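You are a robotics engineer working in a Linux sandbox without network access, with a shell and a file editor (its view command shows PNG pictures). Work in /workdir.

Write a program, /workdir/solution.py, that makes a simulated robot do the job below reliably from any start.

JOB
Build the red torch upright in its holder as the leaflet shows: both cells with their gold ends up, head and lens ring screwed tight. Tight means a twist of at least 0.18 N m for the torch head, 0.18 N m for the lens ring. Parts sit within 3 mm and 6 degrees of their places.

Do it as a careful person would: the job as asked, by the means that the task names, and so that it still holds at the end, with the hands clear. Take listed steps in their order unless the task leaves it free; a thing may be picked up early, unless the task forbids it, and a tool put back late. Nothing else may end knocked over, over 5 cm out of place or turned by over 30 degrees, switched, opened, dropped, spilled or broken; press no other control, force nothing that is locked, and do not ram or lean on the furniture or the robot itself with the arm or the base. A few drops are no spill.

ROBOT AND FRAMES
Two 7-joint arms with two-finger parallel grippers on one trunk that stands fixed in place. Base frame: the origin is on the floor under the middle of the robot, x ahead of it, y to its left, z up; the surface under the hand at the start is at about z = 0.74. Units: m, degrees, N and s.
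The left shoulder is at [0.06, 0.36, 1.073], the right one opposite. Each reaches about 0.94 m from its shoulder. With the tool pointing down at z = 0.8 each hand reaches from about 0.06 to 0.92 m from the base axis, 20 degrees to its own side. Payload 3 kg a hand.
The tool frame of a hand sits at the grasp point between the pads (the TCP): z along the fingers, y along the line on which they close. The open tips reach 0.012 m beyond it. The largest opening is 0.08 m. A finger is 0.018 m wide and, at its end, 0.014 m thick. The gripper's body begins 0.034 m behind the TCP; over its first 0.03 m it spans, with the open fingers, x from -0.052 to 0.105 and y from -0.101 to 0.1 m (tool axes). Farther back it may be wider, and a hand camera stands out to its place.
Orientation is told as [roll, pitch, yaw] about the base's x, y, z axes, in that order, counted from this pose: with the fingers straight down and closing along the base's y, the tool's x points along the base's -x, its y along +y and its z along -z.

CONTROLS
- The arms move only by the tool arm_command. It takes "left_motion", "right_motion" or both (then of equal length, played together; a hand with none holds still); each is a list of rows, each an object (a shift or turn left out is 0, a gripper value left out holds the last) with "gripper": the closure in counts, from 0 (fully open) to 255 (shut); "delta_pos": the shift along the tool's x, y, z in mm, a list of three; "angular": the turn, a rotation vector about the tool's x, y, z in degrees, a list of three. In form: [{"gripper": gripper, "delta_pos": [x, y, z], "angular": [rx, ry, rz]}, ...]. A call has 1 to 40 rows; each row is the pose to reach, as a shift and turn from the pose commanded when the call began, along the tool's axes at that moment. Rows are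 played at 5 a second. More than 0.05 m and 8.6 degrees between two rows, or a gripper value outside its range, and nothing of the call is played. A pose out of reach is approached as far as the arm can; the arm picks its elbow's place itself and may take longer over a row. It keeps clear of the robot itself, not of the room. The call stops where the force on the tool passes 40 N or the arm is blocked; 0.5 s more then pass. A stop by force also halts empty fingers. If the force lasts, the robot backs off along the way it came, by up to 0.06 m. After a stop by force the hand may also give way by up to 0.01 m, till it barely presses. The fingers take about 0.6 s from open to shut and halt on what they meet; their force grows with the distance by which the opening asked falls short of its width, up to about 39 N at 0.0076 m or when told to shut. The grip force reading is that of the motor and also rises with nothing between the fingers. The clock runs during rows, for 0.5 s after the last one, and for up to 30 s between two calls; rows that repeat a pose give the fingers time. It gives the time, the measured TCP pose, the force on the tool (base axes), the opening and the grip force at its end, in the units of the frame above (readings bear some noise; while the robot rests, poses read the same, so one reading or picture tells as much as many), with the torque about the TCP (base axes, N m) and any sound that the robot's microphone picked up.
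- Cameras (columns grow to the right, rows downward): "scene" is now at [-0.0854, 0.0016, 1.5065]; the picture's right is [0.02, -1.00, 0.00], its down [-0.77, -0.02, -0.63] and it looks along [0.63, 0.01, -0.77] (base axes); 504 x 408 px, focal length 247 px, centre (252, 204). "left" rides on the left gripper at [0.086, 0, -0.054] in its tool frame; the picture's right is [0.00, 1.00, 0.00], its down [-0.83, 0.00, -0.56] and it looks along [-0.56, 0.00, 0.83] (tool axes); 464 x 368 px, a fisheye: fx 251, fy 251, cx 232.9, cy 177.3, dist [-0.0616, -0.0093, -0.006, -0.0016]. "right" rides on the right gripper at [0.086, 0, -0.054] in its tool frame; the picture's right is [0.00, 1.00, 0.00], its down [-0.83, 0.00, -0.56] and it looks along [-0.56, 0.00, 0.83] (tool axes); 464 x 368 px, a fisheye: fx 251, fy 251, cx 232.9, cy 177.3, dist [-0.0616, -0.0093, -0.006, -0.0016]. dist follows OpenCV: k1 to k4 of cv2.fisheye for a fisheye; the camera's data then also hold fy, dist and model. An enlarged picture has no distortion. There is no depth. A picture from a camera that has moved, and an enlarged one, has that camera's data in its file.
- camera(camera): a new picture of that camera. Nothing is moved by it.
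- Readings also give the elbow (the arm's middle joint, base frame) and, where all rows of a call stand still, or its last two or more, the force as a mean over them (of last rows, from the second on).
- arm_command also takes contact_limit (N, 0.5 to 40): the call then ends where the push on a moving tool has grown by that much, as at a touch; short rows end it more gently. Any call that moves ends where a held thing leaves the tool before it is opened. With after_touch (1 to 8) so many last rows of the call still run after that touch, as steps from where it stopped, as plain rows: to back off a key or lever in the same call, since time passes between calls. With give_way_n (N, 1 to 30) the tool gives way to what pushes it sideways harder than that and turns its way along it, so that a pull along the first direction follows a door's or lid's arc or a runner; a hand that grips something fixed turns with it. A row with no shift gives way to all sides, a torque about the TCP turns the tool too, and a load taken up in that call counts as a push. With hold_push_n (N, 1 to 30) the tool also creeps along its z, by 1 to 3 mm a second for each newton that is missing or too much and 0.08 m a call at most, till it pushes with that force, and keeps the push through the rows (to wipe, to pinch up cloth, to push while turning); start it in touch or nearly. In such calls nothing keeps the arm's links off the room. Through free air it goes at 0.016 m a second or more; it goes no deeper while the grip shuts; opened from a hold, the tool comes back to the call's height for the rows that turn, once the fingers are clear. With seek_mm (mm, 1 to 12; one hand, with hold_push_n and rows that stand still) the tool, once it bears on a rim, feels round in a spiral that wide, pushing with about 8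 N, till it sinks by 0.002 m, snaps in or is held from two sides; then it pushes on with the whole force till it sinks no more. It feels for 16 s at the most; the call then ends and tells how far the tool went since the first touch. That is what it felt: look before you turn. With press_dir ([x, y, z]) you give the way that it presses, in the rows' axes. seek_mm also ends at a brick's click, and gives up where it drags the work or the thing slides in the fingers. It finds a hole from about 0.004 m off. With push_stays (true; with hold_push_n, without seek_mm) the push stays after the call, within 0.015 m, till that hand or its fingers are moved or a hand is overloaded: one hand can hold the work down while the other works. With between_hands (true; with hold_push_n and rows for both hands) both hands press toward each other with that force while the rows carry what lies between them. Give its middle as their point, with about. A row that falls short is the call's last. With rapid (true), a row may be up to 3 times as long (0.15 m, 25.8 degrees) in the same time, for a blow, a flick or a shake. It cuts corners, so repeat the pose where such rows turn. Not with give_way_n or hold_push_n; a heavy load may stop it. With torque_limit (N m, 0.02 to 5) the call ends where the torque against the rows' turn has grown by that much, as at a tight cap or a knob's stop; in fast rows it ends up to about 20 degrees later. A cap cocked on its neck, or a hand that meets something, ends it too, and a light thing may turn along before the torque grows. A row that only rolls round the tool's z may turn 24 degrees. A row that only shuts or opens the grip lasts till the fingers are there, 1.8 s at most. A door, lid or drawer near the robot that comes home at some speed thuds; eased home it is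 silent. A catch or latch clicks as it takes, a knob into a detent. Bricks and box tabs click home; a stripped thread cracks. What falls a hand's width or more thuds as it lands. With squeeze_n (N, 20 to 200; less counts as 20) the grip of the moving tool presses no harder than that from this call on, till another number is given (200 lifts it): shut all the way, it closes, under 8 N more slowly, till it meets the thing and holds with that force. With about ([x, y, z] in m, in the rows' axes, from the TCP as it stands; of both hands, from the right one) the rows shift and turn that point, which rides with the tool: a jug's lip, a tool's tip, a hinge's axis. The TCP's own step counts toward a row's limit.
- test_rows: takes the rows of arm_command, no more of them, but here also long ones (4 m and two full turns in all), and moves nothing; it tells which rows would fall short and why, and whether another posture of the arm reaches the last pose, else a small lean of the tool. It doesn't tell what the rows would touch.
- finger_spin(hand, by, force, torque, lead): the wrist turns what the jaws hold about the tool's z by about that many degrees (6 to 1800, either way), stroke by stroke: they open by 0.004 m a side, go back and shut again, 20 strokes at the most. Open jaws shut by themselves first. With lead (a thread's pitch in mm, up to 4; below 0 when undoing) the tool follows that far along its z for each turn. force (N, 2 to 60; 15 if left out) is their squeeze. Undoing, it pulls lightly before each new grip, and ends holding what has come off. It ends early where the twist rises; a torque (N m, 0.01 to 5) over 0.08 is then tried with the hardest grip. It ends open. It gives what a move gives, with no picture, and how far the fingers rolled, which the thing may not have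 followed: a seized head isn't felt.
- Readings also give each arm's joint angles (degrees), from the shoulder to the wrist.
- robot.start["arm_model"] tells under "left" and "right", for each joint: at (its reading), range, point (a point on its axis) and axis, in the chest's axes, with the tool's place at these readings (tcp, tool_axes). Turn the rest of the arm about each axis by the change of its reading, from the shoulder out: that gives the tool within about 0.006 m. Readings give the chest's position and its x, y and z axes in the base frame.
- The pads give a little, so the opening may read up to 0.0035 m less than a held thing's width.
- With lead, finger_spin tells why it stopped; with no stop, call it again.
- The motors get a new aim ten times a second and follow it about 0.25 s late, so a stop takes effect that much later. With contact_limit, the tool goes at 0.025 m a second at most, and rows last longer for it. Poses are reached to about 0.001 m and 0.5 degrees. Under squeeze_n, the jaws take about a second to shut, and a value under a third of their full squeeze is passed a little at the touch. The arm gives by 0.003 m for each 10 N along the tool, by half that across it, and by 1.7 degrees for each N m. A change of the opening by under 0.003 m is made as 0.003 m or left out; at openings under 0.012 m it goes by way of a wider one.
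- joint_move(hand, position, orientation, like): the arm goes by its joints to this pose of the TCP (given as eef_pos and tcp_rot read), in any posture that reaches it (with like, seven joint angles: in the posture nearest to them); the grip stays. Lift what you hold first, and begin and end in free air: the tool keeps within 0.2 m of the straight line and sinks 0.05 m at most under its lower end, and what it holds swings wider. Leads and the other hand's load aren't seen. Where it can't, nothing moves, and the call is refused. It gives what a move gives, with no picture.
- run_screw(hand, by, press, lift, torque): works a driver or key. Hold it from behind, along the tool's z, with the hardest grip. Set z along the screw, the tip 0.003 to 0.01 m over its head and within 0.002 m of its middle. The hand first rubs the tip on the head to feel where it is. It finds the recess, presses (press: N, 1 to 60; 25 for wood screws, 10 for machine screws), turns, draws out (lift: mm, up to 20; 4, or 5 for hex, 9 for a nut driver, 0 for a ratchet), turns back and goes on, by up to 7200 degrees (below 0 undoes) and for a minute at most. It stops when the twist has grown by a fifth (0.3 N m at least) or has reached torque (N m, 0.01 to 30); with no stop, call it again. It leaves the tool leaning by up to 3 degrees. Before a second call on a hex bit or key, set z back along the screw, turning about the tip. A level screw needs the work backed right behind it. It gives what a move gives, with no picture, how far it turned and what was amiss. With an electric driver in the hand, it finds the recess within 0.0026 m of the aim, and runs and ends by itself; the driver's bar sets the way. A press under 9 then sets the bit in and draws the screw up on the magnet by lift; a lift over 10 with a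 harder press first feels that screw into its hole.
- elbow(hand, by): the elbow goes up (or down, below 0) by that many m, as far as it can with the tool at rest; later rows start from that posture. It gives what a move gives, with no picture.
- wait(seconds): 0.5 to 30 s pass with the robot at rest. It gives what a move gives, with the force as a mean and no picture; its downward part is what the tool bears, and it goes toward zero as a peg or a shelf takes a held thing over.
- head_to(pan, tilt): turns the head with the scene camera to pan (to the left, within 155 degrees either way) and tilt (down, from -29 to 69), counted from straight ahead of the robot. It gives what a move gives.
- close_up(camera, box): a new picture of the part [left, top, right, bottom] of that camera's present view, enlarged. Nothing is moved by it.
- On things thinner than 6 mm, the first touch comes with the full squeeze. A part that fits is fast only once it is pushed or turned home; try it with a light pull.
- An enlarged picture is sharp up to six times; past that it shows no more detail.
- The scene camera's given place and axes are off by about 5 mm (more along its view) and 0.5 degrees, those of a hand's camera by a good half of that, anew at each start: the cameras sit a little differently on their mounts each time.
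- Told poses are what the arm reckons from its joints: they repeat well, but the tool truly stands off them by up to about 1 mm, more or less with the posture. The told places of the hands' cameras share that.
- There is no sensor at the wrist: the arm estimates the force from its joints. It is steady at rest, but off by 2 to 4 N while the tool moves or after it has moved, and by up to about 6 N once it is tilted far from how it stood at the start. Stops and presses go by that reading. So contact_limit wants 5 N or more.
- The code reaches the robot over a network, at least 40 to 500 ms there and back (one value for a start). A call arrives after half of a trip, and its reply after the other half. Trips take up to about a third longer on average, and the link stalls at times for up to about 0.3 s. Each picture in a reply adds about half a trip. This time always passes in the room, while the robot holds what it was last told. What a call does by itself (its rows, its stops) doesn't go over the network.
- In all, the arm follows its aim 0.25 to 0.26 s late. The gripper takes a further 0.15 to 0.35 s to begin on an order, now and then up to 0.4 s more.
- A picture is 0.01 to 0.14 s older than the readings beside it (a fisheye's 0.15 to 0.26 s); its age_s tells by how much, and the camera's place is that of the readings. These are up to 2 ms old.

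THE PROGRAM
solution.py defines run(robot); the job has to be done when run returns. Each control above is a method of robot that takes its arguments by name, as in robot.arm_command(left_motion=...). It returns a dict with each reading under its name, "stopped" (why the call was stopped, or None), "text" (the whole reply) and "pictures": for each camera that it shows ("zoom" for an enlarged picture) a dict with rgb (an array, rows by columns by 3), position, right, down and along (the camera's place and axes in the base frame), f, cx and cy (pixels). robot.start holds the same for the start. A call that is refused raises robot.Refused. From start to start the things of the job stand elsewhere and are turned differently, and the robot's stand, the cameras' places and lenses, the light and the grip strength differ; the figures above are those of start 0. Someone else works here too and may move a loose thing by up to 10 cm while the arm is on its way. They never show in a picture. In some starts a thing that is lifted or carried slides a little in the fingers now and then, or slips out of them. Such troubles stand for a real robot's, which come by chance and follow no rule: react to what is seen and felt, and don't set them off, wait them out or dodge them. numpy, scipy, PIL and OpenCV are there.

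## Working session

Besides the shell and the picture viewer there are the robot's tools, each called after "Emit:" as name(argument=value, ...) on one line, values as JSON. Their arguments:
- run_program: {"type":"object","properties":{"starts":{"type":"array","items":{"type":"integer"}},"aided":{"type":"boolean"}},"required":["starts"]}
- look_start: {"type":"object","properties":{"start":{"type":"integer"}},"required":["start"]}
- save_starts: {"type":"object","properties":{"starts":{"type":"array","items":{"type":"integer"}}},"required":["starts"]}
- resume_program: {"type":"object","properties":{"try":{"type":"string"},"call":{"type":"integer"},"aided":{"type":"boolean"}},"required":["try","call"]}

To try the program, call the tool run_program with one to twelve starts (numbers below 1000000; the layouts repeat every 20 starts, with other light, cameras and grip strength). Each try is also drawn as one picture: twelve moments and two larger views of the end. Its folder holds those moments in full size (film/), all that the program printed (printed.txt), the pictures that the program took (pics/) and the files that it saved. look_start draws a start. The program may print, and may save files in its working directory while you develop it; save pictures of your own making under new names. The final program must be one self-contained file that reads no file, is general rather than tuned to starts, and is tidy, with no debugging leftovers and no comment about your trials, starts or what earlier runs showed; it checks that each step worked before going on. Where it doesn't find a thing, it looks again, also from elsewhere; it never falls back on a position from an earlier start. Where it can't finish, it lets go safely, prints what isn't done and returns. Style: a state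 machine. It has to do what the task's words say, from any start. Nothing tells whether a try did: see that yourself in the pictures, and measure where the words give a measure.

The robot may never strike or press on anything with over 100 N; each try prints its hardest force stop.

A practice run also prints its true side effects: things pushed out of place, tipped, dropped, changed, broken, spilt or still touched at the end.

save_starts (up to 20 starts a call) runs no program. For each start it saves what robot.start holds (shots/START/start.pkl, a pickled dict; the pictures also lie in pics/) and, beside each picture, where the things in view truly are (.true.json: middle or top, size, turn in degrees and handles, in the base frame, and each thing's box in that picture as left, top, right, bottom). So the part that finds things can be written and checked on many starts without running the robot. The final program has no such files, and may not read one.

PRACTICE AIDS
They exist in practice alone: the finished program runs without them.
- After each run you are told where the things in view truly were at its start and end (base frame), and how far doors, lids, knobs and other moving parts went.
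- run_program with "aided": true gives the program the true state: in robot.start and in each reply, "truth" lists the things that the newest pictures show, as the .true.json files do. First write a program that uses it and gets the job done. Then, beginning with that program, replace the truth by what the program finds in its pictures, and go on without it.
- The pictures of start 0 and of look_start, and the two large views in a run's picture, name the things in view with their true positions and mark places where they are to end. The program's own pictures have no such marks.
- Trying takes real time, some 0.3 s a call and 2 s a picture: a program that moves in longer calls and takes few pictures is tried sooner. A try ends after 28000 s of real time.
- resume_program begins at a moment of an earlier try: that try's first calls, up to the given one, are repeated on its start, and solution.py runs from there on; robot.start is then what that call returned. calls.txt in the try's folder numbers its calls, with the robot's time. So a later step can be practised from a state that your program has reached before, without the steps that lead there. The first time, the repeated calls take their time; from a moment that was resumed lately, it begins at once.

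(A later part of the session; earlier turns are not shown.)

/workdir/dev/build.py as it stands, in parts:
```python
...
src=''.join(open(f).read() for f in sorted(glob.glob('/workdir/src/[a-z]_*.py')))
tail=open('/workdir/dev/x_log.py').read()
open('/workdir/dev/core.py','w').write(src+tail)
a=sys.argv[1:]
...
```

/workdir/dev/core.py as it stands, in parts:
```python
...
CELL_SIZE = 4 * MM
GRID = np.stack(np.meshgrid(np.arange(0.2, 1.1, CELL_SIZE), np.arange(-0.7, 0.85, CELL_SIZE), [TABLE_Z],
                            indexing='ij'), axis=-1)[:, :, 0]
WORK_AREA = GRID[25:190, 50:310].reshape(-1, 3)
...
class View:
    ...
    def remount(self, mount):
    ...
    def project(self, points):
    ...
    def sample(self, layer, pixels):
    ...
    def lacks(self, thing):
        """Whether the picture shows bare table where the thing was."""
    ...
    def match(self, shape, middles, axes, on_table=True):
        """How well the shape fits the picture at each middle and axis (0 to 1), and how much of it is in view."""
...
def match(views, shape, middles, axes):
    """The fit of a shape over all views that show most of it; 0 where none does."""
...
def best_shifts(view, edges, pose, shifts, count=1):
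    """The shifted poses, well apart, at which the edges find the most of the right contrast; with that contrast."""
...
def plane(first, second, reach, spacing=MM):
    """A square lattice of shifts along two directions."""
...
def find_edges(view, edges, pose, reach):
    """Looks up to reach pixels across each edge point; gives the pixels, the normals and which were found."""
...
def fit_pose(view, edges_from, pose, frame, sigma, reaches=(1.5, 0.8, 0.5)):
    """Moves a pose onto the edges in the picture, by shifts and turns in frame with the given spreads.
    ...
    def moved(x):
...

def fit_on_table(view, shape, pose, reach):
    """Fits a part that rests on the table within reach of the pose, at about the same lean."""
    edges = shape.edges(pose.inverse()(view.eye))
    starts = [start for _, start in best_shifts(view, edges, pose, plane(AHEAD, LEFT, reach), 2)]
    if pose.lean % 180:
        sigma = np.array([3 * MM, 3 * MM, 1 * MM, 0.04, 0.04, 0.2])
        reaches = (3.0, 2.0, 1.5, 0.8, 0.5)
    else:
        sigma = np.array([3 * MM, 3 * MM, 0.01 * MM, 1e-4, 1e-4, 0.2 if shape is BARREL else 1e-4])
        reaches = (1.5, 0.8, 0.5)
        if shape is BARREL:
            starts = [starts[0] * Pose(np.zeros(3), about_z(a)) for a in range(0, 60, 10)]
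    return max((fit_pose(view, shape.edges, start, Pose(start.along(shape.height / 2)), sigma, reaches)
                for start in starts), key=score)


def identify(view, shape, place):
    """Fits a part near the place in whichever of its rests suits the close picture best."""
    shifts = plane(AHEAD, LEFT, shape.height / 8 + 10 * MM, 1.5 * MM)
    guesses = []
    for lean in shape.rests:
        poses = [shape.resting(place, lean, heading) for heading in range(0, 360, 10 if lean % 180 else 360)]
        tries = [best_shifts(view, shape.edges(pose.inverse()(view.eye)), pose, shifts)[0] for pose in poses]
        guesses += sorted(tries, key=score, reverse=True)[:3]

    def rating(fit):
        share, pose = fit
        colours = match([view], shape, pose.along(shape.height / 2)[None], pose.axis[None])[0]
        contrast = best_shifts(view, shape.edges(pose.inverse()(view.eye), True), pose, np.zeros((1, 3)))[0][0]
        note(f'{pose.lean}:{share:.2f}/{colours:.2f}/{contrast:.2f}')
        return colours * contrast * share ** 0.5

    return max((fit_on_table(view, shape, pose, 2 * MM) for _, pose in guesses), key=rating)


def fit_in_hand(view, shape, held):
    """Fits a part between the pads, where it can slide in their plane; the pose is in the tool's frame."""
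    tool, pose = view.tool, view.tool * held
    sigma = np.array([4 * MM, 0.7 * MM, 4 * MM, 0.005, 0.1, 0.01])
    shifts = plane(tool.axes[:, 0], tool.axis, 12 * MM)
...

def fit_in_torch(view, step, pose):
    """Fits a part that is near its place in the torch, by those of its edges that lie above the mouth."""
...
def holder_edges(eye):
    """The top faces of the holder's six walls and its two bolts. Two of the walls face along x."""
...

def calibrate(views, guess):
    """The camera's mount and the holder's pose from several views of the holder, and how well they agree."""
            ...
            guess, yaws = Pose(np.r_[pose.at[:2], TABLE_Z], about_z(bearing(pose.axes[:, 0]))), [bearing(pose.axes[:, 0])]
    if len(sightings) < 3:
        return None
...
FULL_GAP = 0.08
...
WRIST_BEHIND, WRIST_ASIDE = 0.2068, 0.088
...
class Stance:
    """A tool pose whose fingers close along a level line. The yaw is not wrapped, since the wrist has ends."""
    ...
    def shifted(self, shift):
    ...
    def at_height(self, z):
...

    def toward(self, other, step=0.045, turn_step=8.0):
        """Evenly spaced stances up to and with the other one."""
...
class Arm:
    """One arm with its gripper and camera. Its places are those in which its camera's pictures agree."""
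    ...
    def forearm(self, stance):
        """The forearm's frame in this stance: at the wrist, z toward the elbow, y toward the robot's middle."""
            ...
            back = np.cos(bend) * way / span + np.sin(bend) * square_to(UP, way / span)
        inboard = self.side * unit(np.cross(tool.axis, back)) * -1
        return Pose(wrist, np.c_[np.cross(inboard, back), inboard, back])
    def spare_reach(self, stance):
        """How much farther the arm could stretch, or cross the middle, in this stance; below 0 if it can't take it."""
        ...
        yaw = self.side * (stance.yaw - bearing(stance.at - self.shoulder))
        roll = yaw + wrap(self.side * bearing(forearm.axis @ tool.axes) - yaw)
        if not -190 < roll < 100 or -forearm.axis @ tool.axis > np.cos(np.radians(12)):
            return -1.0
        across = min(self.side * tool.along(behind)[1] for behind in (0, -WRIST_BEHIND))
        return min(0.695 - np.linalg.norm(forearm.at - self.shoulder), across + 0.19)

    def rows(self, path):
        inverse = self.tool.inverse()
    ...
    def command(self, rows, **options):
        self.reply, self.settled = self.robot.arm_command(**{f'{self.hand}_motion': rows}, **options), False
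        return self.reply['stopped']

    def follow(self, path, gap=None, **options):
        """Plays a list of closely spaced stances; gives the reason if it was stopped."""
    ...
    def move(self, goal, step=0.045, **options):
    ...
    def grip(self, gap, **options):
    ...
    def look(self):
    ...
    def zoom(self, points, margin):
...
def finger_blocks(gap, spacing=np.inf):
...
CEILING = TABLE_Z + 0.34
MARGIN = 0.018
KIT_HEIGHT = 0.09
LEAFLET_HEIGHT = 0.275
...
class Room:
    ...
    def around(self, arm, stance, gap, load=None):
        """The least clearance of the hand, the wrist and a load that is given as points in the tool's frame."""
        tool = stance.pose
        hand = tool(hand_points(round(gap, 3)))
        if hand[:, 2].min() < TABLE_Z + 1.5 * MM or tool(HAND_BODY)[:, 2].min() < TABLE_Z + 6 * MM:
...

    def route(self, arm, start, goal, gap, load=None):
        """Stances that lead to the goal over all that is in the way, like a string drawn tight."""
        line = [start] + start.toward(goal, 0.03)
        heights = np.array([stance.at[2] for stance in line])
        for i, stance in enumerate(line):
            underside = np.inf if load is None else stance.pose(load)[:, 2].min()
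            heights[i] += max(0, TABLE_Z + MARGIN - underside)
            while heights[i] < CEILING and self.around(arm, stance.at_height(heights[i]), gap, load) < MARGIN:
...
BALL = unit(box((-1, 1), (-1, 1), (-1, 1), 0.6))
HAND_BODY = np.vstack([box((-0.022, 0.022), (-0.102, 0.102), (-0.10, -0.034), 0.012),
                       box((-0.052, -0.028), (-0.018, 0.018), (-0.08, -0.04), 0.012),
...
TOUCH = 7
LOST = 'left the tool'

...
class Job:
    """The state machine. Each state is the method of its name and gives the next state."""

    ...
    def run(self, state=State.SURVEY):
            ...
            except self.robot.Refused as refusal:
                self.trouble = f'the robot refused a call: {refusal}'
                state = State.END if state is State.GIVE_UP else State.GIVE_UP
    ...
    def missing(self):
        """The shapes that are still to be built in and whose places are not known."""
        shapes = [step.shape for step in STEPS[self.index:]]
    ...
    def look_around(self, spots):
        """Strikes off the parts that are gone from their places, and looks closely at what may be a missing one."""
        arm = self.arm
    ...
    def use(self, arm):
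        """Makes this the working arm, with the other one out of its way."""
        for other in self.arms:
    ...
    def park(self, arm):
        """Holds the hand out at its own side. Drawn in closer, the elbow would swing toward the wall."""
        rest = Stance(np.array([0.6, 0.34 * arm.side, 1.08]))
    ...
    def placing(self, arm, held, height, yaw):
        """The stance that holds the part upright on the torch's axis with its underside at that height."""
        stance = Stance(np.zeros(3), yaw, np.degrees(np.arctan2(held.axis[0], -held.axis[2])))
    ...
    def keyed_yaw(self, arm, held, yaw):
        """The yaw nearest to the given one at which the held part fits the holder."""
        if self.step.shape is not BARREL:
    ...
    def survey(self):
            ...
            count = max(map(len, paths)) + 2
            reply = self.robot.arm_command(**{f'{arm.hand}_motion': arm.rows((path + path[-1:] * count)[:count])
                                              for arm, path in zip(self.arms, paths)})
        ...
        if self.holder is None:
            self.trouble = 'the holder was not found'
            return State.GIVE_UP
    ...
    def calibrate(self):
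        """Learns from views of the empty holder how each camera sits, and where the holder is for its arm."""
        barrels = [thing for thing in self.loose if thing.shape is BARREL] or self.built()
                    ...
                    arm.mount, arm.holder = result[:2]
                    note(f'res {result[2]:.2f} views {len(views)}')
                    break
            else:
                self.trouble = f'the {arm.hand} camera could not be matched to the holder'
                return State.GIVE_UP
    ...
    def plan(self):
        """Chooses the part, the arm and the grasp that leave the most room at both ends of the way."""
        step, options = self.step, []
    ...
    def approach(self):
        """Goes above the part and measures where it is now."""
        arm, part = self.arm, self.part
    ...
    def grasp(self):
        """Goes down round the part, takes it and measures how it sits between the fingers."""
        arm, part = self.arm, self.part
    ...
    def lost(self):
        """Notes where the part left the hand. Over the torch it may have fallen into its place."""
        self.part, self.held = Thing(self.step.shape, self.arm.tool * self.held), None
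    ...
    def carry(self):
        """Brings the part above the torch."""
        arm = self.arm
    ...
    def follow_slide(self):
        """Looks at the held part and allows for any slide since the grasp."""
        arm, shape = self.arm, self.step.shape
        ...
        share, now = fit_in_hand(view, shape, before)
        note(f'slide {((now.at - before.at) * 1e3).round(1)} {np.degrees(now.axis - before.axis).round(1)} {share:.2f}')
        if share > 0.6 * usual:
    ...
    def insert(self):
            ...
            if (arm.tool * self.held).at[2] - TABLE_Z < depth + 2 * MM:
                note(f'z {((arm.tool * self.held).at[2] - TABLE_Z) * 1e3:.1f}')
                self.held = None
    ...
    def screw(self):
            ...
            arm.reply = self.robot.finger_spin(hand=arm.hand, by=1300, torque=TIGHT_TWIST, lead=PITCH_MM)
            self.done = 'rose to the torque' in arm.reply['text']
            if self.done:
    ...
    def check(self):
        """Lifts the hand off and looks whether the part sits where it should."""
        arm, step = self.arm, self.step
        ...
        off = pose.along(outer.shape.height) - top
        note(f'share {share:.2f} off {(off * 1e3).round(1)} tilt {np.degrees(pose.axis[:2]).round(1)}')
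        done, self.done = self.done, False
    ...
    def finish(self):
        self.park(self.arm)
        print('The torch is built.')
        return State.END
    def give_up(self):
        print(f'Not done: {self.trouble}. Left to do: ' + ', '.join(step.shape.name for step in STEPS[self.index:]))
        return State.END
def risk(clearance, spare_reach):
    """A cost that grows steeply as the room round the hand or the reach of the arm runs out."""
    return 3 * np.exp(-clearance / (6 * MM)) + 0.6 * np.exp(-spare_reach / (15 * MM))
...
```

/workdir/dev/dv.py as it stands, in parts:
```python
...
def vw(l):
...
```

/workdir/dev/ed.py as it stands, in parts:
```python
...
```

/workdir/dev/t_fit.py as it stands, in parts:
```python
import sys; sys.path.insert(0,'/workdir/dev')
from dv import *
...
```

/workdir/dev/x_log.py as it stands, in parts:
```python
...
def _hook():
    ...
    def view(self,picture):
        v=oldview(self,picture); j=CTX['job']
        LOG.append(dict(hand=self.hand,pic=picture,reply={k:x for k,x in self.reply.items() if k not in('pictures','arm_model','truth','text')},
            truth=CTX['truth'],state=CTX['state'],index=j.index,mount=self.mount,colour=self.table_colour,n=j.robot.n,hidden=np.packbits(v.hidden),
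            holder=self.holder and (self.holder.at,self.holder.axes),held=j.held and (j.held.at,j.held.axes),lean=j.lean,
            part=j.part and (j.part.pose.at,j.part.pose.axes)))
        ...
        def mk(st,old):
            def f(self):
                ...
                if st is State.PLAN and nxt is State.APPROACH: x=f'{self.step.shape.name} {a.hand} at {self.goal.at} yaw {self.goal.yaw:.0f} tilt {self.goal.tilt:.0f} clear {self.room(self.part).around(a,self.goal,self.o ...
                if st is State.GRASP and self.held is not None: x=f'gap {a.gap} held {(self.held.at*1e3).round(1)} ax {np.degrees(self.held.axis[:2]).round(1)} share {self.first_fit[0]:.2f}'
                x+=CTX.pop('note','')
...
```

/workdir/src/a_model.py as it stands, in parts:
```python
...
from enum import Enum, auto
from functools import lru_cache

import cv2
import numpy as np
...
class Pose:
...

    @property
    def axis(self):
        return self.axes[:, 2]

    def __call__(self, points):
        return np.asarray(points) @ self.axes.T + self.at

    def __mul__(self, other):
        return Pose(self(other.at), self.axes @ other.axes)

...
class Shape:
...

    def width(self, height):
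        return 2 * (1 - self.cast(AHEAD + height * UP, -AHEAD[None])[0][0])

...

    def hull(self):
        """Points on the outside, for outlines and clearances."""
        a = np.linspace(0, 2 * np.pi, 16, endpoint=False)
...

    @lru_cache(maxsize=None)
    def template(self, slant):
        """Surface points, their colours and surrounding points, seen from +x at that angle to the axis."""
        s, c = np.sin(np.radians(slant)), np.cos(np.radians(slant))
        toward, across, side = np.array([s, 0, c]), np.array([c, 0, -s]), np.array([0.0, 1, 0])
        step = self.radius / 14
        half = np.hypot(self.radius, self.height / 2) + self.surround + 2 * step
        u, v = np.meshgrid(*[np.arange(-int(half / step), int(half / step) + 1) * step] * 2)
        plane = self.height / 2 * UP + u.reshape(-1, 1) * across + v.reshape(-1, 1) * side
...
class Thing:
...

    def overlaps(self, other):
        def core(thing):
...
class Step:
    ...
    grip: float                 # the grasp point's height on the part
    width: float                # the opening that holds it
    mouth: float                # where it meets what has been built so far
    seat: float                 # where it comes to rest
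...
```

```bash
cd /workdir && python3 - <<'EOF'
import sys; sys.path.insert(0,'dev')
from ed import *
# ---- model
sub(A,"    def hull(self):\n        \"\"\"Points on the outside",'''    def settled(self, pose):
        """The pose in which it comes to rest when it is let go on the table."""
        lean, heading = pose.lean, bearing(pose.axis)
        rest = self.settles(lean)
        roll = np.radians(self.rise[lean:rest].sum() - self.rise[rest:lean].sum())
        return self.resting(pose.along(self.height / 2) + roll * about_z(heading) @ AHEAD, rest, heading)

    @lru_cache(maxsize=None)
    def hull(self):
        """Points on the outside''')
sub(A,"    def width(self, height):\n","    @lru_cache(maxsize=None)\n    def width(self, height):\n")
sub(A,"    width: float                # the opening that holds it\n","")
import re
s=open(A).read(); s=re.sub(r"width=0\.\d+, ","",s); open(A,'w').write(s)
sub(A,"    def overlaps(self, other):",'''    @property
    def upright(self):
        return self.pose.lean < 25

    @property
    def lying(self):
        return 25 <= self.pose.lean < 150

    def overlaps(self, other):''')
# ---- vision
between(B,"def fit_on_table(","def fit_in_hand",'''def fit_on_table(view, shape, pose, reach):
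    """Fits a part that rests on the table within reach of the pose, at about the same lean."""
    edges = shape.edges(pose.inverse()(view.eye))
    starts = [start for _, start in best_shifts(view, edges, pose, plane(AHEAD, LEFT, reach), 2)]
    sigma, reaches = np.array([3 * MM, 3 * MM, 0.01 * MM, 1e-4, 1e-4, 1e-4]), (1.5, 0.8, 0.5)
    if 3 < pose.lean < 177:
        sigma[2:], reaches = (MM, 0.04, 0.04, 0.2), (3.0, 2.0) + reaches
    elif shape is BARREL:
        sigma[2:], reaches = (MM, 0.01, 0.01, 0.2), (3.0,) + reaches
        starts = [starts[0] * Pose(np.zeros(3), about_z(a)) for a in range(0, 60, 15)]
    return max((fit_pose(view, shape.edges, start, Pose(start.along(shape.height / 2)), sigma, reaches)
                for start in starts), key=score)


def identify(view, thing):
    """Fits a part near its place in whichever of its rests suits the close picture best; its own wins a tie."""
    shape, guesses = thing.shape, []
    shifts = plane(AHEAD, LEFT, shape.height / 8 + 12 * MM, 1.5 * MM)
    for lean in shape.rests:
        poses = [shape.resting(thing.middle, lean, bearing(thing.pose.axis) + heading)
                 for heading in range(0, 360, 10 if lean % 180 else 360)]
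        tries = [best_shifts(view, shape.edges(pose.inverse()(view.eye)), pose, shifts)[0] for pose in poses]
        guesses += sorted(tries, key=score, reverse=True)[:3] + tries[:1] * (len(tries) > 1)

    def rating(fit):
        share, pose = fit
        colours = match([view], shape, pose.along(shape.height / 2)[None], pose.axis[None])[0]
        contrast = best_shifts(view, shape.edges(pose.inverse()(view.eye), True), pose, np.zeros((1, 3)))[0][0]
        return colours * contrast * share ** 0.5 * (1.1 if pose.axis @ thing.pose.axis > 0.8 else 1)

    return max((fit_on_table(view, shape, pose, 2 * MM) for _, pose in guesses), key=rating)


''')
sub(B,"sigma = np.array([4 * MM, 0.7 * MM, 4 * MM, 0.005, 0.1, 0.01])","sigma = np.array([4 * MM, 0.7 * MM, 4 * MM, 0.005, 0.1, 0.002])")
between(B,"def calibrate(views, guess):","    if len(sightings) < 3:",'''def fit_holder(view, guess, yaws=range(-90, 90, 6)):
    edges, shifts = holder_edges(None), plane(AHEAD, LEFT, 14 * MM)
    _, pose = max((best_shifts(view, edges, Pose(guess.at, about_z(yaw)), shifts)[0] for yaw in yaws), key=score)
    return fit_pose(view, holder_edges, pose, pose, np.array([5 * MM] * 3 + [0.01, 0.01, 0.1]))


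def calibrate(views, guess):
    """The camera's mount and the holder's pose from several views of the holder, and how well they agree."""
    edges, sightings = holder_edges(None), []
    for view in views:
        share, pose = fit_holder(view, guess, bearing(guess.axes[:, 0]) + np.array([-3, 0, 3]))
        if share > 0.45:
            sightings.append((view, *find_edges(view, edges, pose, 2.5)))
            guess = Pose(np.r_[pose.at[:2], TABLE_Z], about_z(bearing(pose.axes[:, 0])))
''')
# ---- arm
sub(C,"inboard = self.side * unit(np.cross(tool.axis, back)) * -1","inboard = self.side * unit(np.cross(back, tool.axis))")
between(C,"        roll = yaw + wrap(self.side","        across = min(",'''        swing = wrap(self.side * bearing(forearm.axis @ tool.axes) - yaw)
        straight = -forearm.axis @ tool.axis > np.cos(np.radians(14))
        if straight or abs(swing) > 80 or not -190 < yaw + swing < 100:
            return -1.0
''')
sub(C,"        across = min(self.side * tool.along(behind)[1] for behind in (0, -WRIST_BEHIND))\n        return min(0.695 - np.linalg.norm(forearm.at - self.shoulder), across + 0.19)",
 "        across = min(self.side * tool.at[1] + 0.19, self.side * forearm.at[1] + 0.11)\n        return min(0.695 - np.linalg.norm(forearm.at - self.shoulder), across)")
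sub(C,'''        return self.reply['stopped']

    def follow''','''        return self.reply['stopped']

    def follow''')
sub(C,"    def toward(self, other, step=0.045, turn_step=8.0):",'''    def above_table(self):
        """How far the hand keeps above the table, beyond a margin for the fingers and a larger one for the body."""
        return self.at[2] - TABLE_Z - hand_depth(round(self.tilt))

    def toward(self, other, step=0.045, turn_step=8.0):''')
# ---- room
between(D,"        tool = stance.pose\n        hand = tool(hand_points","    def route(",'''        tool, forearm = stance.pose, arm.forearm(stance)(FOREARM_BODY)
        if stance.above_table() < 0 or forearm[:, 2].min() < TABLE_Z:
            return 0.0
        points = [tool(hand_points(round(gap, 3))), forearm] + ([] if load is None else [tool(load)])
        return self.clearance(np.vstack(points))

''')
sub(D,'"""The least clearance of the hand, the wrist and a load','"""The least clearance of the hand, the forearm and a load')
sub(D,"heights = np.array([stance.at[2] for stance in line])","heights = np.maximum([stance.at[2] for stance in line], min(goal.at[2], CROSSING))")
sub(D,"max(0, TABLE_Z + MARGIN - underside)","max(0, TABLE_Z + LOAD_HEIGHT - underside)")
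sub(D,"stance.pose(load)[:, 2].min()","stance.at_height(heights[i]).pose(load)[:, 2].min()")
sub(D,"MARGIN = 0.018\n","CROSSING = TABLE_Z + 0.24\nLOAD_HEIGHT = 0.07\nMARGIN = 0.018\n")
sub(D,'''        """Stances that lead to the goal over all that is in the way, like a string drawn tight."""
''','''        """Stances that lead to the goal over all that is in the way, like a string drawn tight.

        The hand rises before it crosses, and a load passes over any small part, since those may have been moved.
        """
''')
sub(D,"HAND_BODY = np.vstack(",'''FOREARM_BODY = np.vstack([[0, y, z] + 0.056 * BALL for y, z in ((0, 0), (0.08, 0), (0.08, 0.06), (0.075, 0.12),
                                                                (0.05, 0.18), (0.01, 0.24), (0, 0.30))])
HAND_BODY = np.vstack(''')
s=open(D).read()+'''

@lru_cache(maxsize=None)
def hand_depth(tilt):
    """The least height of the grasp point above the table at this tilt."""
    tool = Stance(np.zeros(3), 0, tilt).pose
    return max(1.5 * MM - tool(hand_points(0))[:, 2].min(), 6 * MM - tool(HAND_BODY)[:, 2].min())
'''; open(D,'w').write(s)
EOF
cat > src/e_job.py <<'EOF'


# ---------------------------------------------------------------------------------------------
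# The job
# ---------------------------------------------------------------------------------------------

TRIES_PER_STEP = 14
SQUEEZE = 30
TOUCH = 7
LOST = 'left the tool'
NUDGES = [(0, 0, 0), (1, 0, 2), (-1, 0, -2), (0, 1, -2), (0, -1, 2), (0, 0, 0)]     # mm, mm, degrees


class State(Enum):
    SURVEY = auto()
    CALIBRATE = auto()
    SEARCH = auto()
    PLAN = auto()
    APPROACH = auto()
    GRASP = auto()
    SET_DOWN = auto()
    CARRY = auto()
    INSERT = auto()
    SCREW = auto()
    CHECK = auto()
    FINISH = auto()
    GIVE_UP = auto()
    END = auto()


class Job:
    """The state machine. Each state is the method of its name and gives the next state."""

    def __init__(self, robot):
        self.robot = robot
        self.arms = [Arm(robot, 'left'), Arm(robot, 'right')]
        self.arm = self.arms[0]
        self.views = []             # (arm, wide view) from the survey
        self.holder = None
        self.chart = None
        self.loose = []             # the parts that are known to be on the table
        self.index = 0              # the step in hand
        self.tries = 0
        self.part = None
        self.goal = None            # where the hand is to take the part
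        self.held = None            # the part in the tool's frame
        self.last_fit = None        # the same as the camera last saw it, with the usual share of fitting edges
        self.done = False           # the hand felt the step go through
        self.trouble = ''

    def run(self, state=State.SURVEY):
        while state is not State.END:
            try:
                state = getattr(self, state.name.lower())()
            except self.robot.Refused as refusal:
                self.trouble = f'the robot refused a call: {refusal}'
                state = State.END if state is State.GIVE_UP else State.GIVE_UP

    # -- What is known ------------------------------------------------------------------------

    @property
    def step(self):
        return STEPS[self.index]

    @property
    def shape(self):
        return self.step.shape

    @property
    def opening(self):
        return self.shape.width(self.shape.waist) + 0.0125

    def built(self):
        holder = self.arm.holder or self.holder
        return [Thing(HOLDER, holder)] + [Thing(step.shape, Pose(holder.along(step.home))) for step in STEPS[:self.index]]

    def room(self, without=None):
        return Room(self.chart, self.built() + [thing for thing in self.loose if thing is not without])

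    def missing(self):
        """The shapes that are still to be built in and whose places are not known."""
        shapes = [step.shape for step in STEPS[self.index:]]
        for thing in self.loose:
            shapes.remove(thing.shape)
        return shapes

    def is_new(self, thing):
        return thing.shape in self.missing() and not any(map(thing.overlaps, self.built()[:1] + self.loose))

    def holds(self):
        widths = [self.shape.width(height) for height in (self.shape.waist, self.shape.heel)]
        return np.abs(np.subtract(widths, self.arm.gap)).min() < 4 * MM and LOST not in (self.arm.reply['stopped'] or '')

    def may_try_again(self):
        self.tries += 1
        self.trouble = f'the {self.shape.name} could not be put in its place'
        return self.tries <= TRIES_PER_STEP

    def advance(self, index):
        self.index, self.tries, self.part = index, 0, None
        return State.PLAN if index < len(STEPS) else State.FINISH

    def lost(self):
        """Notes where the part left the hand. Over the torch it may have fallen into its place."""
        self.part, self.held = Thing(self.shape, self.arm.tool * self.held), None
        self.arm.grip(self.opening)
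        over_torch = np.linalg.norm((self.part.middle - self.holder.at)[:2]) < 0.02
        return State.CHECK if over_torch else State.SEARCH

    # -- Looking ------------------------------------------------------------------------------

    def candidates(self, views, spots, least, fallen=False):
        """What may be a missing part, the likeliest first. Those that are taken meanwhile rule out others."""
        finds = [(fit, Thing(shape, pose)) for shape in dict.fromkeys(self.missing())
                 for fit, pose in search(views, shape, spots, shape.rests if fallen else [0]) if fit > least]
        tried = {}
        for fit, thing in sorted(finds, key=score, reverse=True):
            others = tried.setdefault(thing.shape, [])
            if self.is_new(thing) and not any(map(thing.overlaps, others)):
                others.append(thing)
                yield thing

    def survey_zoom(self, thing):
        """An enlarged picture from the hand whose latest wide view shows the thing best."""
        arm, _ = max(self.views[-2:], key=lambda pair: match(pair[1:], thing.shape, thing.middle[None], UP[None])[0])
        return arm.zoom(thing.hull, 0.02)

    def find_holder(self, views):
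        for _, guess in search(views, HOLDER, WORK_AREA)[:4]:
            share, pose = fit_holder(self.survey_zoom(Thing(HOLDER, guess)), guess)
            note(f'<holder {share:.2f}>')
            if share > 0.4:
                return Pose(np.r_[pose.at[:2], TABLE_Z], about_z(bearing(pose.axes[:, 0])))
        return None

    def look_around(self, spots, fallen=False):
        """Strikes off the parts that are gone from their places, and looks closely at what may be a missing one."""
        arm, wide = self.arm, self.arm.look()
        self.loose = [thing for thing in self.loose if not wide.lacks(thing)]
        if not self.missing():
            return
        room = self.room()
        open_table = cv2.dilate((self.chart == 0).astype(np.uint8), np.ones((7, 7))) > 0
        in_sight = (thing for thing in self.candidates([wide], spots[open_table[grid_index(spots)]], 0.28, fallen)
                    if room.clearance(along_line(thing.middle + 0.01 * UP, wide.eye, 4 * MM)[0]) > 0)
        for thing in islice(in_sight, 6):
            view = arm.zoom(thing.hull, 0.022)
            share, thing.pose = identify(view, thing) if fallen else fit_on_table(view, thing.shape, thing.pose, 12 * MM)
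            note(f'<{thing.shape.name} {thing.middle.round(3)} {thing.pose.lean} {share:.2f}>')
            if share > 0.5 and self.is_new(thing):
                self.loose.append(thing)

    def follow_slide(self):
        """Looks at the held part and allows for any slide since the grasp."""
        arm, (usual, before) = self.arm, self.last_fit
        share, now = fit_in_hand(arm.zoom((arm.tool * self.held)(self.shape.hull()), 0.012), self.shape, before)
        note(f'slide {((now.at - before.at) * 1e3).round(1)} {np.degrees(now.axis - before.axis).round(1)} {share:.2f}')
        if share > 0.6 * usual:
            self.held = now * before.inverse() * self.held
            self.last_fit = usual, now

    # -- Moving about -------------------------------------------------------------------------

    def travel(self, goal, gap=None):
        arm = self.arm
        load = None if self.held is None else self.held(self.shape.hull())
        return arm.follow(self.room().route(arm, arm.stance, goal, max(arm.gap, gap or 0), load), gap)

    def use(self, arm):
        """Makes this the working arm, with the other one out of its way."""
        for other in self.arms:
            if other is not arm:
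                self.park(other)
        self.arm = arm

    def park(self, arm):
        """Holds the hand out at its own side. Drawn in closer, the elbow would swing toward the wall."""
        rest = Stance(np.array([0.6, 0.34 * arm.side, 1.08]))
        if np.linalg.norm(arm.stance.at - rest.at) > 0.03:
            self.arm = arm
            self.travel(rest)

    def put_down(self):
        """Sets the held part on the table and lifts the hand off it; tells whether it stayed in the hand so long."""
        arm, goal = self.arm, self.best_setting()
        note(f'to {goal.at.round(3)} yaw {goal.yaw:.0f} tilt {goal.tilt:.0f} lean {(goal.pose * self.held).lean}')
        self.travel(goal.shifted(0.015 * UP))
        if self.holds():
            arm.move(goal.shifted(-MM * UP), 0.004, contact_limit=TOUCH)
        if not self.holds():
            return False
        self.part, self.held = Thing(self.shape, self.shape.settled(arm.tool * self.held)), None
        self.loose.append(self.part)
        arm.grip(self.opening)
        arm.move(arm.stance.shifted(0.06 * UP), 0.02)
        return True

    # -- Choosing stances ---------------------------------------------------------------------

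    def grasping(self, part, yaw, tilt):
        """The stance that takes the part across its diameter, as near to that yaw as its rest allows."""
        if part.upright:
            return Stance(part.pose.along(self.step.grip), yaw, tilt)
        if part.lying:
            yaw += wrap(bearing(part.pose.axis) - yaw, 180)
        stance = Stance(part.pose.along(part.shape.waist if part.lying else part.shape.heel), yaw, tilt)
        stance = stance.shifted(-3 * MM * stance.pose.axis)
        return stance.shifted(np.clip(0.5 * MM - stance.above_table(), 0, max(2 * MM, TABLE_Z + 0.018 - stance.at[2])) * UP)

    def hover(self, part, stance):
        return stance.at_height(max(part.hull[:, 2].max() + 0.04, TABLE_Z + 0.08))

    def grasp_options(self, arm, part):
        """The cost and stance of each way in which the arm can take the part and go on with it."""
        room, with_part, beside_torch = self.room(part), self.room(), Room(self.chart, set(self.loose) - {part})
        ahead, onward = bearing(part.middle - arm.shoulder), {}
        stances = [self.grasping(part, ahead + arm.side * yaw, tilt)
                   for yaw in range(-180, 91, 90 if part.lying else 10) for tilt in range(-40, 41, 10)]
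        for stance in stances:
            spare = min(arm.spare_reach(stance), arm.spare_reach(self.hover(part, stance)))
            clearance = room.around(arm, stance, self.opening) if spare > 0 else 0
            if clearance < MM or with_part.clearance(stance.pose(HAND_BODY)) == 0:
                continue
            held = stance.pose.inverse() * part.pose
            grasp = stance.tilt, part.lying and held.axis[0] > 0
            if grasp not in onward:
                onward[grasp] = self.placings(arm, held, beside_torch) if part.upright else self.turnings(held)
            if not onward[grasp]:
                continue
            if part.upright:
                cost = min(cost + abs(stance.yaw - yaw) / 600 for cost, yaw in onward[grasp])
                cost += (0.1 + abs(stance.tilt) / 60) * (stance.tilt != 0) * (2 if self.step.thread else 1)
            else:
                cost = 1 + onward[grasp][0][0] + abs(stance.tilt) / 150 + abs(stance.yaw - ahead) / 900
            yield cost + risk(clearance, spare), stance

    def placing(self, arm, held, height, yaw):
        """The stance that holds the part upright on the torch's axis with its underside at that height."""
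        stance = Stance(np.zeros(3), yaw, np.degrees(np.arctan2(held.axis[0], -held.axis[2])))
        return stance.shifted(arm.holder.along(height) - stance.pose(held.at))

    def keyed_yaw(self, arm, held, yaw):
        """The yaw nearest to the given one at which the held part fits the holder."""
        if self.shape is not BARREL:
            return yaw
        flat = (self.placing(arm, held, 0, yaw).pose * held).axes[:, 0]
        return yaw + wrap(bearing(arm.holder.axes[:, 0]) - bearing(flat), 60)

    def placings(self, arm, held, room):
        """The cost and yaw of each way to bring the held part to the torch."""
        step, options = self.step, []
        ahead = bearing(arm.holder.at - arm.shoulder)
        for yaw in {round(self.keyed_yaw(arm, held, ahead + arm.side * a), 3) for a in range(-180, 91, 15)}:
            low, high = (self.placing(arm, held, h, yaw) for h in (max(step.seat, step.mouth - 0.03), step.mouth + 0.02))
            spare = min(arm.spare_reach(low), arm.spare_reach(high))
            clearance = room.around(arm, low, self.opening) if spare > 0 else 0
            if clearance > 4 * MM:
                options.append((risk(clearance, spare) + abs(yaw - ahead) / 900, yaw))
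        return options

    def turnings(self, held):
        """The cost and a stance for each tilt at which the held part can be set on the table, the best first.

        The best one leaves it nearest to upright, with the least to fall when the fingers open.
        """
        shape, options = self.shape, []
        for tilt in range(-44, 91, 2):
            tool = Stance(np.zeros(3), 0, tilt).pose
            stance = Stance((TABLE_Z - (tool * held)(shape.hull())[:, 2].min()) * UP, 0, tilt)
            if stance.above_table() > MM:
                lean = (tool * held).lean
                fall = shape.rise[lean] - shape.rise[shape.settles(lean)]
                options.append((shape.settles(min(lean + 10, 180)) / 20 + fall / (10 * MM) + abs(tilt) / 150, stance))
        return sorted(options, key=score)

    def best_setting(self):
        """The best stance in which to set the held part down on open table; failing that, where it was taken."""
        arm, room, start = self.arm, self.room(), self.arm.stance
        spots = GRID[::8, ::8].reshape(-1, 3)
        free = np.minimum(cv2.distanceTransform((self.chart == 0).astype(np.uint8), cv2.DIST_L2, 5) * CELL_SIZE,
                          room.space[0])[grid_index(spots)]
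        costs = 6 * np.exp(-free / 0.03) + np.linalg.norm((spots - start.at)[:, :2], axis=1)
        costs += 4 * np.maximum(np.linalg.norm((spots - arm.shoulder)[:, :2], axis=1) - 0.6, 0)
        turnings = self.turnings(self.held)
        options = []
        for (turn_cost, turning), spot, yaw in product(turnings[:2] + turnings[3::5], np.argsort(costs)[:30],
                                                       range(-180, 91, 30)):
            if options and turn_cost + costs[spot] > min(options, key=score)[0]:
                continue
            ahead = bearing(spots[spot] - arm.shoulder)
            stance = Stance(np.zeros(3), ahead + arm.side * yaw, turning.tilt)
            part = Thing(self.shape, self.shape.settled(stance.pose * self.held))
            stance = stance.shifted(spots[spot] - part.middle).at_height(turning.at[2])
            spare = min(arm.spare_reach(stance), arm.spare_reach(stance.shifted(0.08 * UP)))
            clearance = room.around(arm, stance, self.opening, self.held(self.shape.hull())) if spare > 0 else 0
            way = (between.shifted(0.08 * UP) for between in start.toward(stance, 0.1, 25))
            if clearance > 0.012 and all(arm.spare_reach(between) > -0.01 for between in way):
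                askew = abs(wrap(bearing(-part.pose.axis) - ahead)) / 150 if part.lying else 0
                options.append((turn_cost + costs[spot] + risk(clearance / 2, spare) + askew
                                + abs(stance.yaw - start.yaw) / 900, stance))
        return min(options, key=score, default=(0, self.goal))[1]

    # -- States -------------------------------------------------------------------------------

    def survey(self):
        """Looks over the table with both hands, from one place after another, until all is found."""
        self.views = [(arm, arm.view(self.robot.start['pictures'][arm.hand])) for arm in self.arms]
        for x, y, tilt in ((0.64, 0.20, 12), (0.54, 0.24, 0), (0.70, 0.26, 5)):
            paths = []
            for arm in self.arms:
                start = arm.stance
                raised = start.at_height(max(start.at[2], 1.06))
                paths.append(start.toward(raised)
                             + raised.toward(Stance(np.array([x, y * arm.side, 1.10]), -90 * arm.side, tilt)))
            count = max(map(len, paths)) + 2
            reply = self.robot.arm_command(**{f'{arm.hand}_motion': arm.rows((path + path[-1:] * count)[:count])
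                                              for arm, path in zip(self.arms, paths)})
            for arm in self.arms:
                arm.reply = reply
                self.views.append((arm, arm.look()))
            views = [view for _, view in self.views]
            self.holder = self.holder or self.find_holder(views)
            if self.holder is None:
                continue
            for thing in islice(self.candidates(views, WORK_AREA, 0.35), 14):
                share, pose = fit_on_table(self.survey_zoom(thing), thing.shape, thing.pose, 12 * MM)
                note(f'{thing.shape.name[:4]} {share:.2f}')
                if share > 0.45:
                    self.loose.append(Thing(thing.shape, pose))
            if not self.missing():
                break
        if self.holder is None:
            self.trouble = 'the holder was not found'
            return State.GIVE_UP
        for thing in self.candidates(views, WORK_AREA, 0.45):
            self.loose.append(thing)
        self.chart = chart(views, self.built() + self.loose)
        return State.CALIBRATE

    def calibrate(self):
        """Learns from views of the empty holder how each camera sits, and where the holder is for its arm."""
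        barrels = [thing for thing in self.loose if thing.shape is BARREL] or self.built()
        for arm in sorted(self.arms, key=lambda arm: -np.linalg.norm(arm.shoulder - barrels[0].middle)):
            self.use(arm)
            room, views = self.room(), []
            ahead = bearing(self.holder.at - arm.shoulder)
            for height, yaw in ((0.3, -80), (0.11, -80), (0.11, -10), (0.11, 60), (0.25, 30), (0.14, -40), (0.14, -130)):
                stance = arm.within_reach(Stance(self.holder.along(height), ahead + arm.side * yaw))
                while room.around(arm, stance, FULL_GAP) < MARGIN + 5 * MM and stance.at[2] < CEILING:
                    stance = stance.shifted(0.01 * UP)
                self.travel(stance)
                views.append(arm.zoom(self.holder.along(0.02), 0.065))
                result = calibrate(views, self.holder) if len(views) > 3 else None
                if result and result[2] < 0.8:
                    arm.mount, arm.holder = result[:2]
                    note(f'res {result[2]:.2f} views {len(views)}')
                    break
            else:
                self.trouble = f'the {arm.hand} camera could not be matched to the holder'
                return State.GIVE_UP
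        for arm, view in self.views:
            view.remount(arm.mount)
        views = [view for _, view in self.views]
        self.holder = self.arm.holder
        for thing in self.loose:
            for _, pose in search(views, thing.shape, thing.pose.at + plane(AHEAD, LEFT, 10 * MM, 2 * MM))[:1]:
                thing.pose = pose
        self.chart = chart(views, self.built() + self.loose)
        return State.PLAN

    def search(self):
        """Looks for the part of this step again, from one place after another, however it may have come to rest."""
        last = self.part.middle if self.part else self.holder.at
        around = [self.holder.at + [x, y, 0] for y in (0.25, -0.22) for x in (-0.1, 0.08)]
        for place in [last] + sorted(around, key=lambda place: np.linalg.norm(place - last)) + [self.holder.at]:
            arm = self.arm if self.arm.side * place[1] > -0.12 else next(a for a in self.arms if a is not self.arm)
            self.use(arm)
            yaw = np.clip(arm.side * arm.stance.yaw, -120, 40) * arm.side
            self.travel(arm.within_reach(Stance(np.array([max(place[0], 0.55), place[1], 1.03]), yaw, 10)), FULL_GAP)
            self.loose, self.part = [thing for thing in self.loose if thing is not self.part], None
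            self.look_around(WORK_AREA, fallen=True)
            if self.shape not in self.missing():
                break
        if any(thing.shape is self.shape for thing in self.loose):
            return State.PLAN
        self.trouble = f'the {self.shape.name} was not found'
        return State.GIVE_UP

    def plan(self):
        """Chooses the part, the arm and the grasp that leave the most room at both ends of the way."""
        if not self.may_try_again():
            return State.GIVE_UP
        parts = [thing for thing in self.loose if thing.shape is self.shape]
        if not parts:
            return State.SEARCH
        options = [(cost + 0.15 * (arm is not self.arm) + 0.3 * np.linalg.norm(part.middle - arm.shoulder), arm, part, goal)
                   for part in parts for arm in self.arms for cost, goal in self.grasp_options(arm, part)]
        if not options:
            self.trouble = f'there is no room to take the {self.shape.name}'
            return State.GIVE_UP
        _, arm, self.part, self.goal = min(options, key=score)
        self.use(arm)
        return State.APPROACH

    def approach(self):
        """Goes above the part and measures where it is now."""
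        arm, part = self.arm, self.part
        self.travel(self.hover(part, self.goal), self.opening)
        before, expected = set(self.loose), part.pose
        self.look_around(WORK_AREA[np.linalg.norm(WORK_AREA - part.middle, axis=1) < 0.2])
        if set(self.loose) != before:
            return State.PLAN
        undisturbed = part.upright and self.tries == 1
        view = arm.zoom(part.hull, 0.014 if undisturbed else 0.02)
        share, pose = fit_on_table(view, part.shape, expected, 20 * MM) if undisturbed else identify(view, part)
        note(f'share {share:.2f} moved {np.linalg.norm(pose.at - expected.at) * 1e3:.1f} lean {pose.lean}')
        if share < 0.45:
            return State.SEARCH
        part.pose = pose
        self.goal = self.grasping(part, self.goal.yaw, self.goal.tilt)
        as_planned = pose.axis @ expected.axis > 0.95 and arm.spare_reach(self.goal) > -5 * MM
        return State.GRASP if as_planned and self.room(part).around(arm, self.goal, self.opening) > 0 else State.PLAN

    def grasp(self):
        """Goes down round the part, takes it and measures how it sits between the fingers."""
        arm, part = self.arm, self.part
        above = self.hover(part, self.goal)
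        lined_up = above.shifted(-0.012 * UP)
        if not arm.follow(arm.stance.toward(lined_up, 0.005) + lined_up.toward(self.goal, 0.005), contact_limit=TOUCH):
            arm.grip(0, squeeze_n=SQUEEZE)
            if self.holds():
                view = arm.zoom(part.hull, 0.008)
                held = view.tool.inverse() * part.pose
                self.held = Pose(held.at * [1, 0, 1], turn(np.cross(held.axis, held.axis * [1, 0, 1])) @ held.axes)
                share, pose = fit_on_table(view, part.shape, view.tool * self.held, 2 * MM)
                if share > 0.3:
                    self.held = view.tool.inverse() * pose
                self.last_fit = fit_in_hand(view, part.shape, self.held)
                self.loose = [thing for thing in self.loose if thing is not part]
                return State.CARRY if part.upright else State.SET_DOWN
            arm.grip(self.opening)
        arm.move(arm.stance.at_height(above.at[2]), 0.02)
        return State.SEARCH

    def set_down(self):
        """Turns a fallen part toward upright, or lays a part down to take it afresh."""
        return State.PLAN if self.put_down() else self.lost()

    def carry(self):
        """Brings the part above the torch."""
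        arm = self.arm
        options = self.placings(arm, self.held, Room(self.chart, self.loose))
        if not options:
            return State.SET_DOWN
        _, yaw = min((cost + abs(yaw - arm.stance.yaw) / 600, yaw) for cost, yaw in options)
        self.travel(self.placing(arm, self.held, self.step.mouth + 0.025, yaw))
        return State.INSERT if self.holds() else self.lost()

    def insert(self):
        """Lowers the part into its place until it is felt or found to be there; where it catches, tries close by."""
        arm, step, yaw = self.arm, self.step, self.arm.stance.yaw
        for dx, dy, twist in NUDGES:
            self.follow_slide()
            yaw = self.keyed_yaw(arm, self.held, yaw)
            depth = step.seat
            if step.sunk:
                tips = self.placing(arm, self.held, 0, yaw).pose(finger_blocks(0)[0])[:, 2].min() - TABLE_Z
                depth = max(depth, step.mouth + 1.5 * MM - tips)
            entry, end = (self.placing(arm, self.held, height, yaw + twist).shifted(np.array([dx, dy, 0]) * MM)
                          for height in (step.mouth + 6 * MM, depth if depth > step.seat else depth - 3 * MM))
            arm.follow(arm.stance.toward(entry, 0.005) + entry.toward(end, 0.004), contact_limit=TOUCH)
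            if not self.holds():
                return self.lost()
            if (arm.tool * self.held).at[2] - TABLE_Z < depth + 2.5 * MM:
                note(f'z {((arm.tool * self.held).at[2] - TABLE_Z) * 1e3:.1f}')
                self.held = None
                if step.thread:
                    return State.SCREW
                arm.grip(self.opening)
                self.done = True
                return State.CHECK
            arm.move(self.placing(arm, self.held, step.mouth + 0.015, yaw), 0.01)
            if not self.holds():
                return self.lost()
        return State.SET_DOWN

    def screw(self):
        """Turns the seated part until it is tight, with the hand in line with the torch."""
        arm, height = self.arm, self.step.seat + self.step.grip
        off = (arm.tool.at - arm.holder.along(height)) * [1, 1, 0.25]
        if abs(arm.stance.tilt) > 1.5 or np.linalg.norm(off) > 1.2 * MM:
            arm.grip(self.opening)
            arm.move(arm.stance.at_height(TABLE_Z + height + 0.045), 0.02)
            stances = {a: Stance(a.holder.along(height), bearing(a.holder.at - a.shoulder)) for a in self.arms}
            arm = max(stances, key=lambda a: min(a.spare_reach(stances[a]), 0.02) + 0.005 * (a is self.arm))
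            self.use(arm)
            self.travel(stances[arm].shifted(0.045 * UP), self.opening)
            arm.move(stances[arm], 0.005, contact_limit=TOUCH)
        for _ in range(3):
            arm.reply = self.robot.finger_spin(hand=arm.hand, by=1300, torque=TIGHT_TWIST, lead=PITCH_MM)
            self.done = 'rose to the torque' in arm.reply['text']
            if self.done:
                break
        return State.CHECK

    def check(self):
        """Lifts the hand off and looks whether the part sits where it should."""
        arm, step = self.arm, self.step
        outer = STEPS[0] if step.shape is CELL else step
        expected = Pose(arm.holder.along(outer.home))
        top = expected.along(outer.shape.height)
        arm.move(arm.stance.at_height(max(top[2] + 0.045, arm.tool.at[2])), 0.02)
        view = arm.zoom(top - 0.005 * UP, 0.04)
        share, pose = fit_in_torch(view, outer, expected)
        off = pose.along(outer.shape.height) - top
        note(f'share {share:.2f} off {(off * 1e3).round(1)} tilt {np.degrees(pose.axis[:2]).round(1)}')
        done, self.done = self.done, False
        in_line = share > 0.45 and np.hypot(*off[:2]) < 3 * MM and pose.lean < 5
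        if step.shape is CELL:
            upper_end = view.project(arm.holder.along(STEPS[2].home + CELL.height) + plane(AHEAD, LEFT, 3 * MM))
            if view.sample(view.image, upper_end).max(axis=1).mean() > 0.8:
                return self.advance(3)
            return self.advance(2) if done and self.index == 1 else State.SEARCH
        if in_line and abs(off[2]) < 2.5 * MM and (done or not step.thread):
            return self.advance(self.index + 1)
        if not self.may_try_again():
            return State.GIVE_UP
        if in_line and step.thread and off[2] < step.thread + 2.5 * MM:
            return State.SCREW
        if share > 0.6:
            self.part = Thing(step.shape, pose)
            self.goal = Stance(pose.along(step.grip), arm.stance.yaw)
            return State.GRASP
        return State.SEARCH

    def finish(self):
        self.park(self.arm)
        print('The torch is built.')
        return State.END

    def give_up(self):
        """Tells what is left, sets down what the hand holds and takes the hand away."""
        print(f'Not done: {self.trouble}. Left to do: ' + ', '.join(step.shape.name for step in STEPS[self.index:]))
        if self.held is not None and not self.put_down():
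            self.lost()
        if self.chart is not None:
            self.park(self.arm)
        return State.END


def risk(clearance, spare_reach):
    """A cost that grows steeply as the room round the hand or the reach of the arm runs out."""
    return 3 * np.exp(-clearance / (6 * MM)) + 0.6 * np.exp(-spare_reach / (15 * MM))


def run(robot):
    Job(robot).run()
EOF
python3 - <<'EOF'
import sys; sys.path.insert(0,'/workdir/dev')
from ed import *
sub(A,"from functools import lru_cache\n","from functools import lru_cache\nfrom itertools import islice, product\n")
sub(C,"    def rows(self, path):",'''    def within_reach(self, stance):
        """The stance, drawn toward the shoulder as far as needed."""
        for _ in range(30):
            if -1 < self.spare_reach(stance) < 0.01:
                stance = stance.shifted(0.01 * unit((self.shoulder - stance.at) * [1, 1, 0]))
        return stance

    def rows(self, path):''')
X='/workdir/dev/x_log.py'
sub(X,",lean=j.lean,",",")
sub(X,"self.first_fit[0]","self.last_fit[0]")
EOF
python3 dev/build.py; cat > dev/t_hex2.py <<'EOF'
import sys; sys.path.insert(0,'/workdir/dev')
from dv import *
from t_fit import true
S=pickle.load(open('dev/hex.pkl','rb')); R={}
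for l in S:
    if l['state']=='INSERT': continue
    v=vw(l); p=Pose(*l['part']); t=true(l,BARREL,p.at)
    s,q=fit_on_table(v,BARREL,p,.02 if l['state']=='APPROACH' else .002)
    R.setdefault(l['state'],[]).append([wrap(bearing(q.axes[:,0])-t['yaw']-30,60),s,np.degrees(np.arccos(q.axis[2])),(q.at[2]-.74)*1e3])
for k in R: print(k,'\n',np.array(R[k]).T.round(1))
EOF
python3 dev/t_hex2.py
```

```text
APPROACH 
 [[-0.2 -0.   1.1  0.2  0.6  0.3  0.3 -0.8  0.1  0.5  0.8 -0.5 -0.3  0.2  0.4  0.2 -1.   0.2 -0.7  0.2  0.9 -0.3  0.4 -0.9]
 [ 0.8  0.7  0.7  0.7  0.7  0.7  0.8  0.8  0.7  0.7  0.7  0.7  0.7  0.6  0.7  0.7  0.7  0.8  0.8  0.7  0.7  0.8  0.7  0.8]
 [ 0.3  0.6  0.1  0.4  1.1  0.1  0.2  0.   0.1  0.1  0.3  0.3  0.1  0.1  0.1  0.1  0.1  0.3  0.1  0.2  0.3  0.2  0.2  0.2]
 [-0.3 -1.4 -0.2 -1.1 -1.3 -0.5 -0.5 -0.1 -1.2 -0.4 -0.7 -0.6 -1.  -0.9 -0.4 -0.5 -0.6 -0.6 -0.1 -0.8 -0.5 -0.7 -0.3 -0.7]]
GRASP 
 [[-0.1  1.   0.3  0.1 -1.1 -2.  -0.5  0.  -1.  -0.2  0.2 -0.   0.2  0.4 -0.1 -0.1 -2.5  0.9 -1.4  1.5  0.3]
 [ 0.8  0.7  0.8  0.8  0.8  0.7  0.7  0.7  0.8  0.7  0.7  0.8  0.7  0.8  0.8  0.8  0.7  0.7  0.8  0.8  0.8]
 [ 0.8  0.2  0.2  0.7  0.3  0.2  0.6  0.7  0.3  0.1  0.1  0.5  0.1  0.2  0.6  0.1  0.2  0.2  0.4  0.5  0.1]
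 [ 0.4  0.  -0.4  0.1  0.4  0.2  0.2  0.4  0.1 -0.8 -0.9  0.3 -0.3 -0.3  0.1  0.2  0.5 -0.2  0.4  0.2 -0.4]]
```

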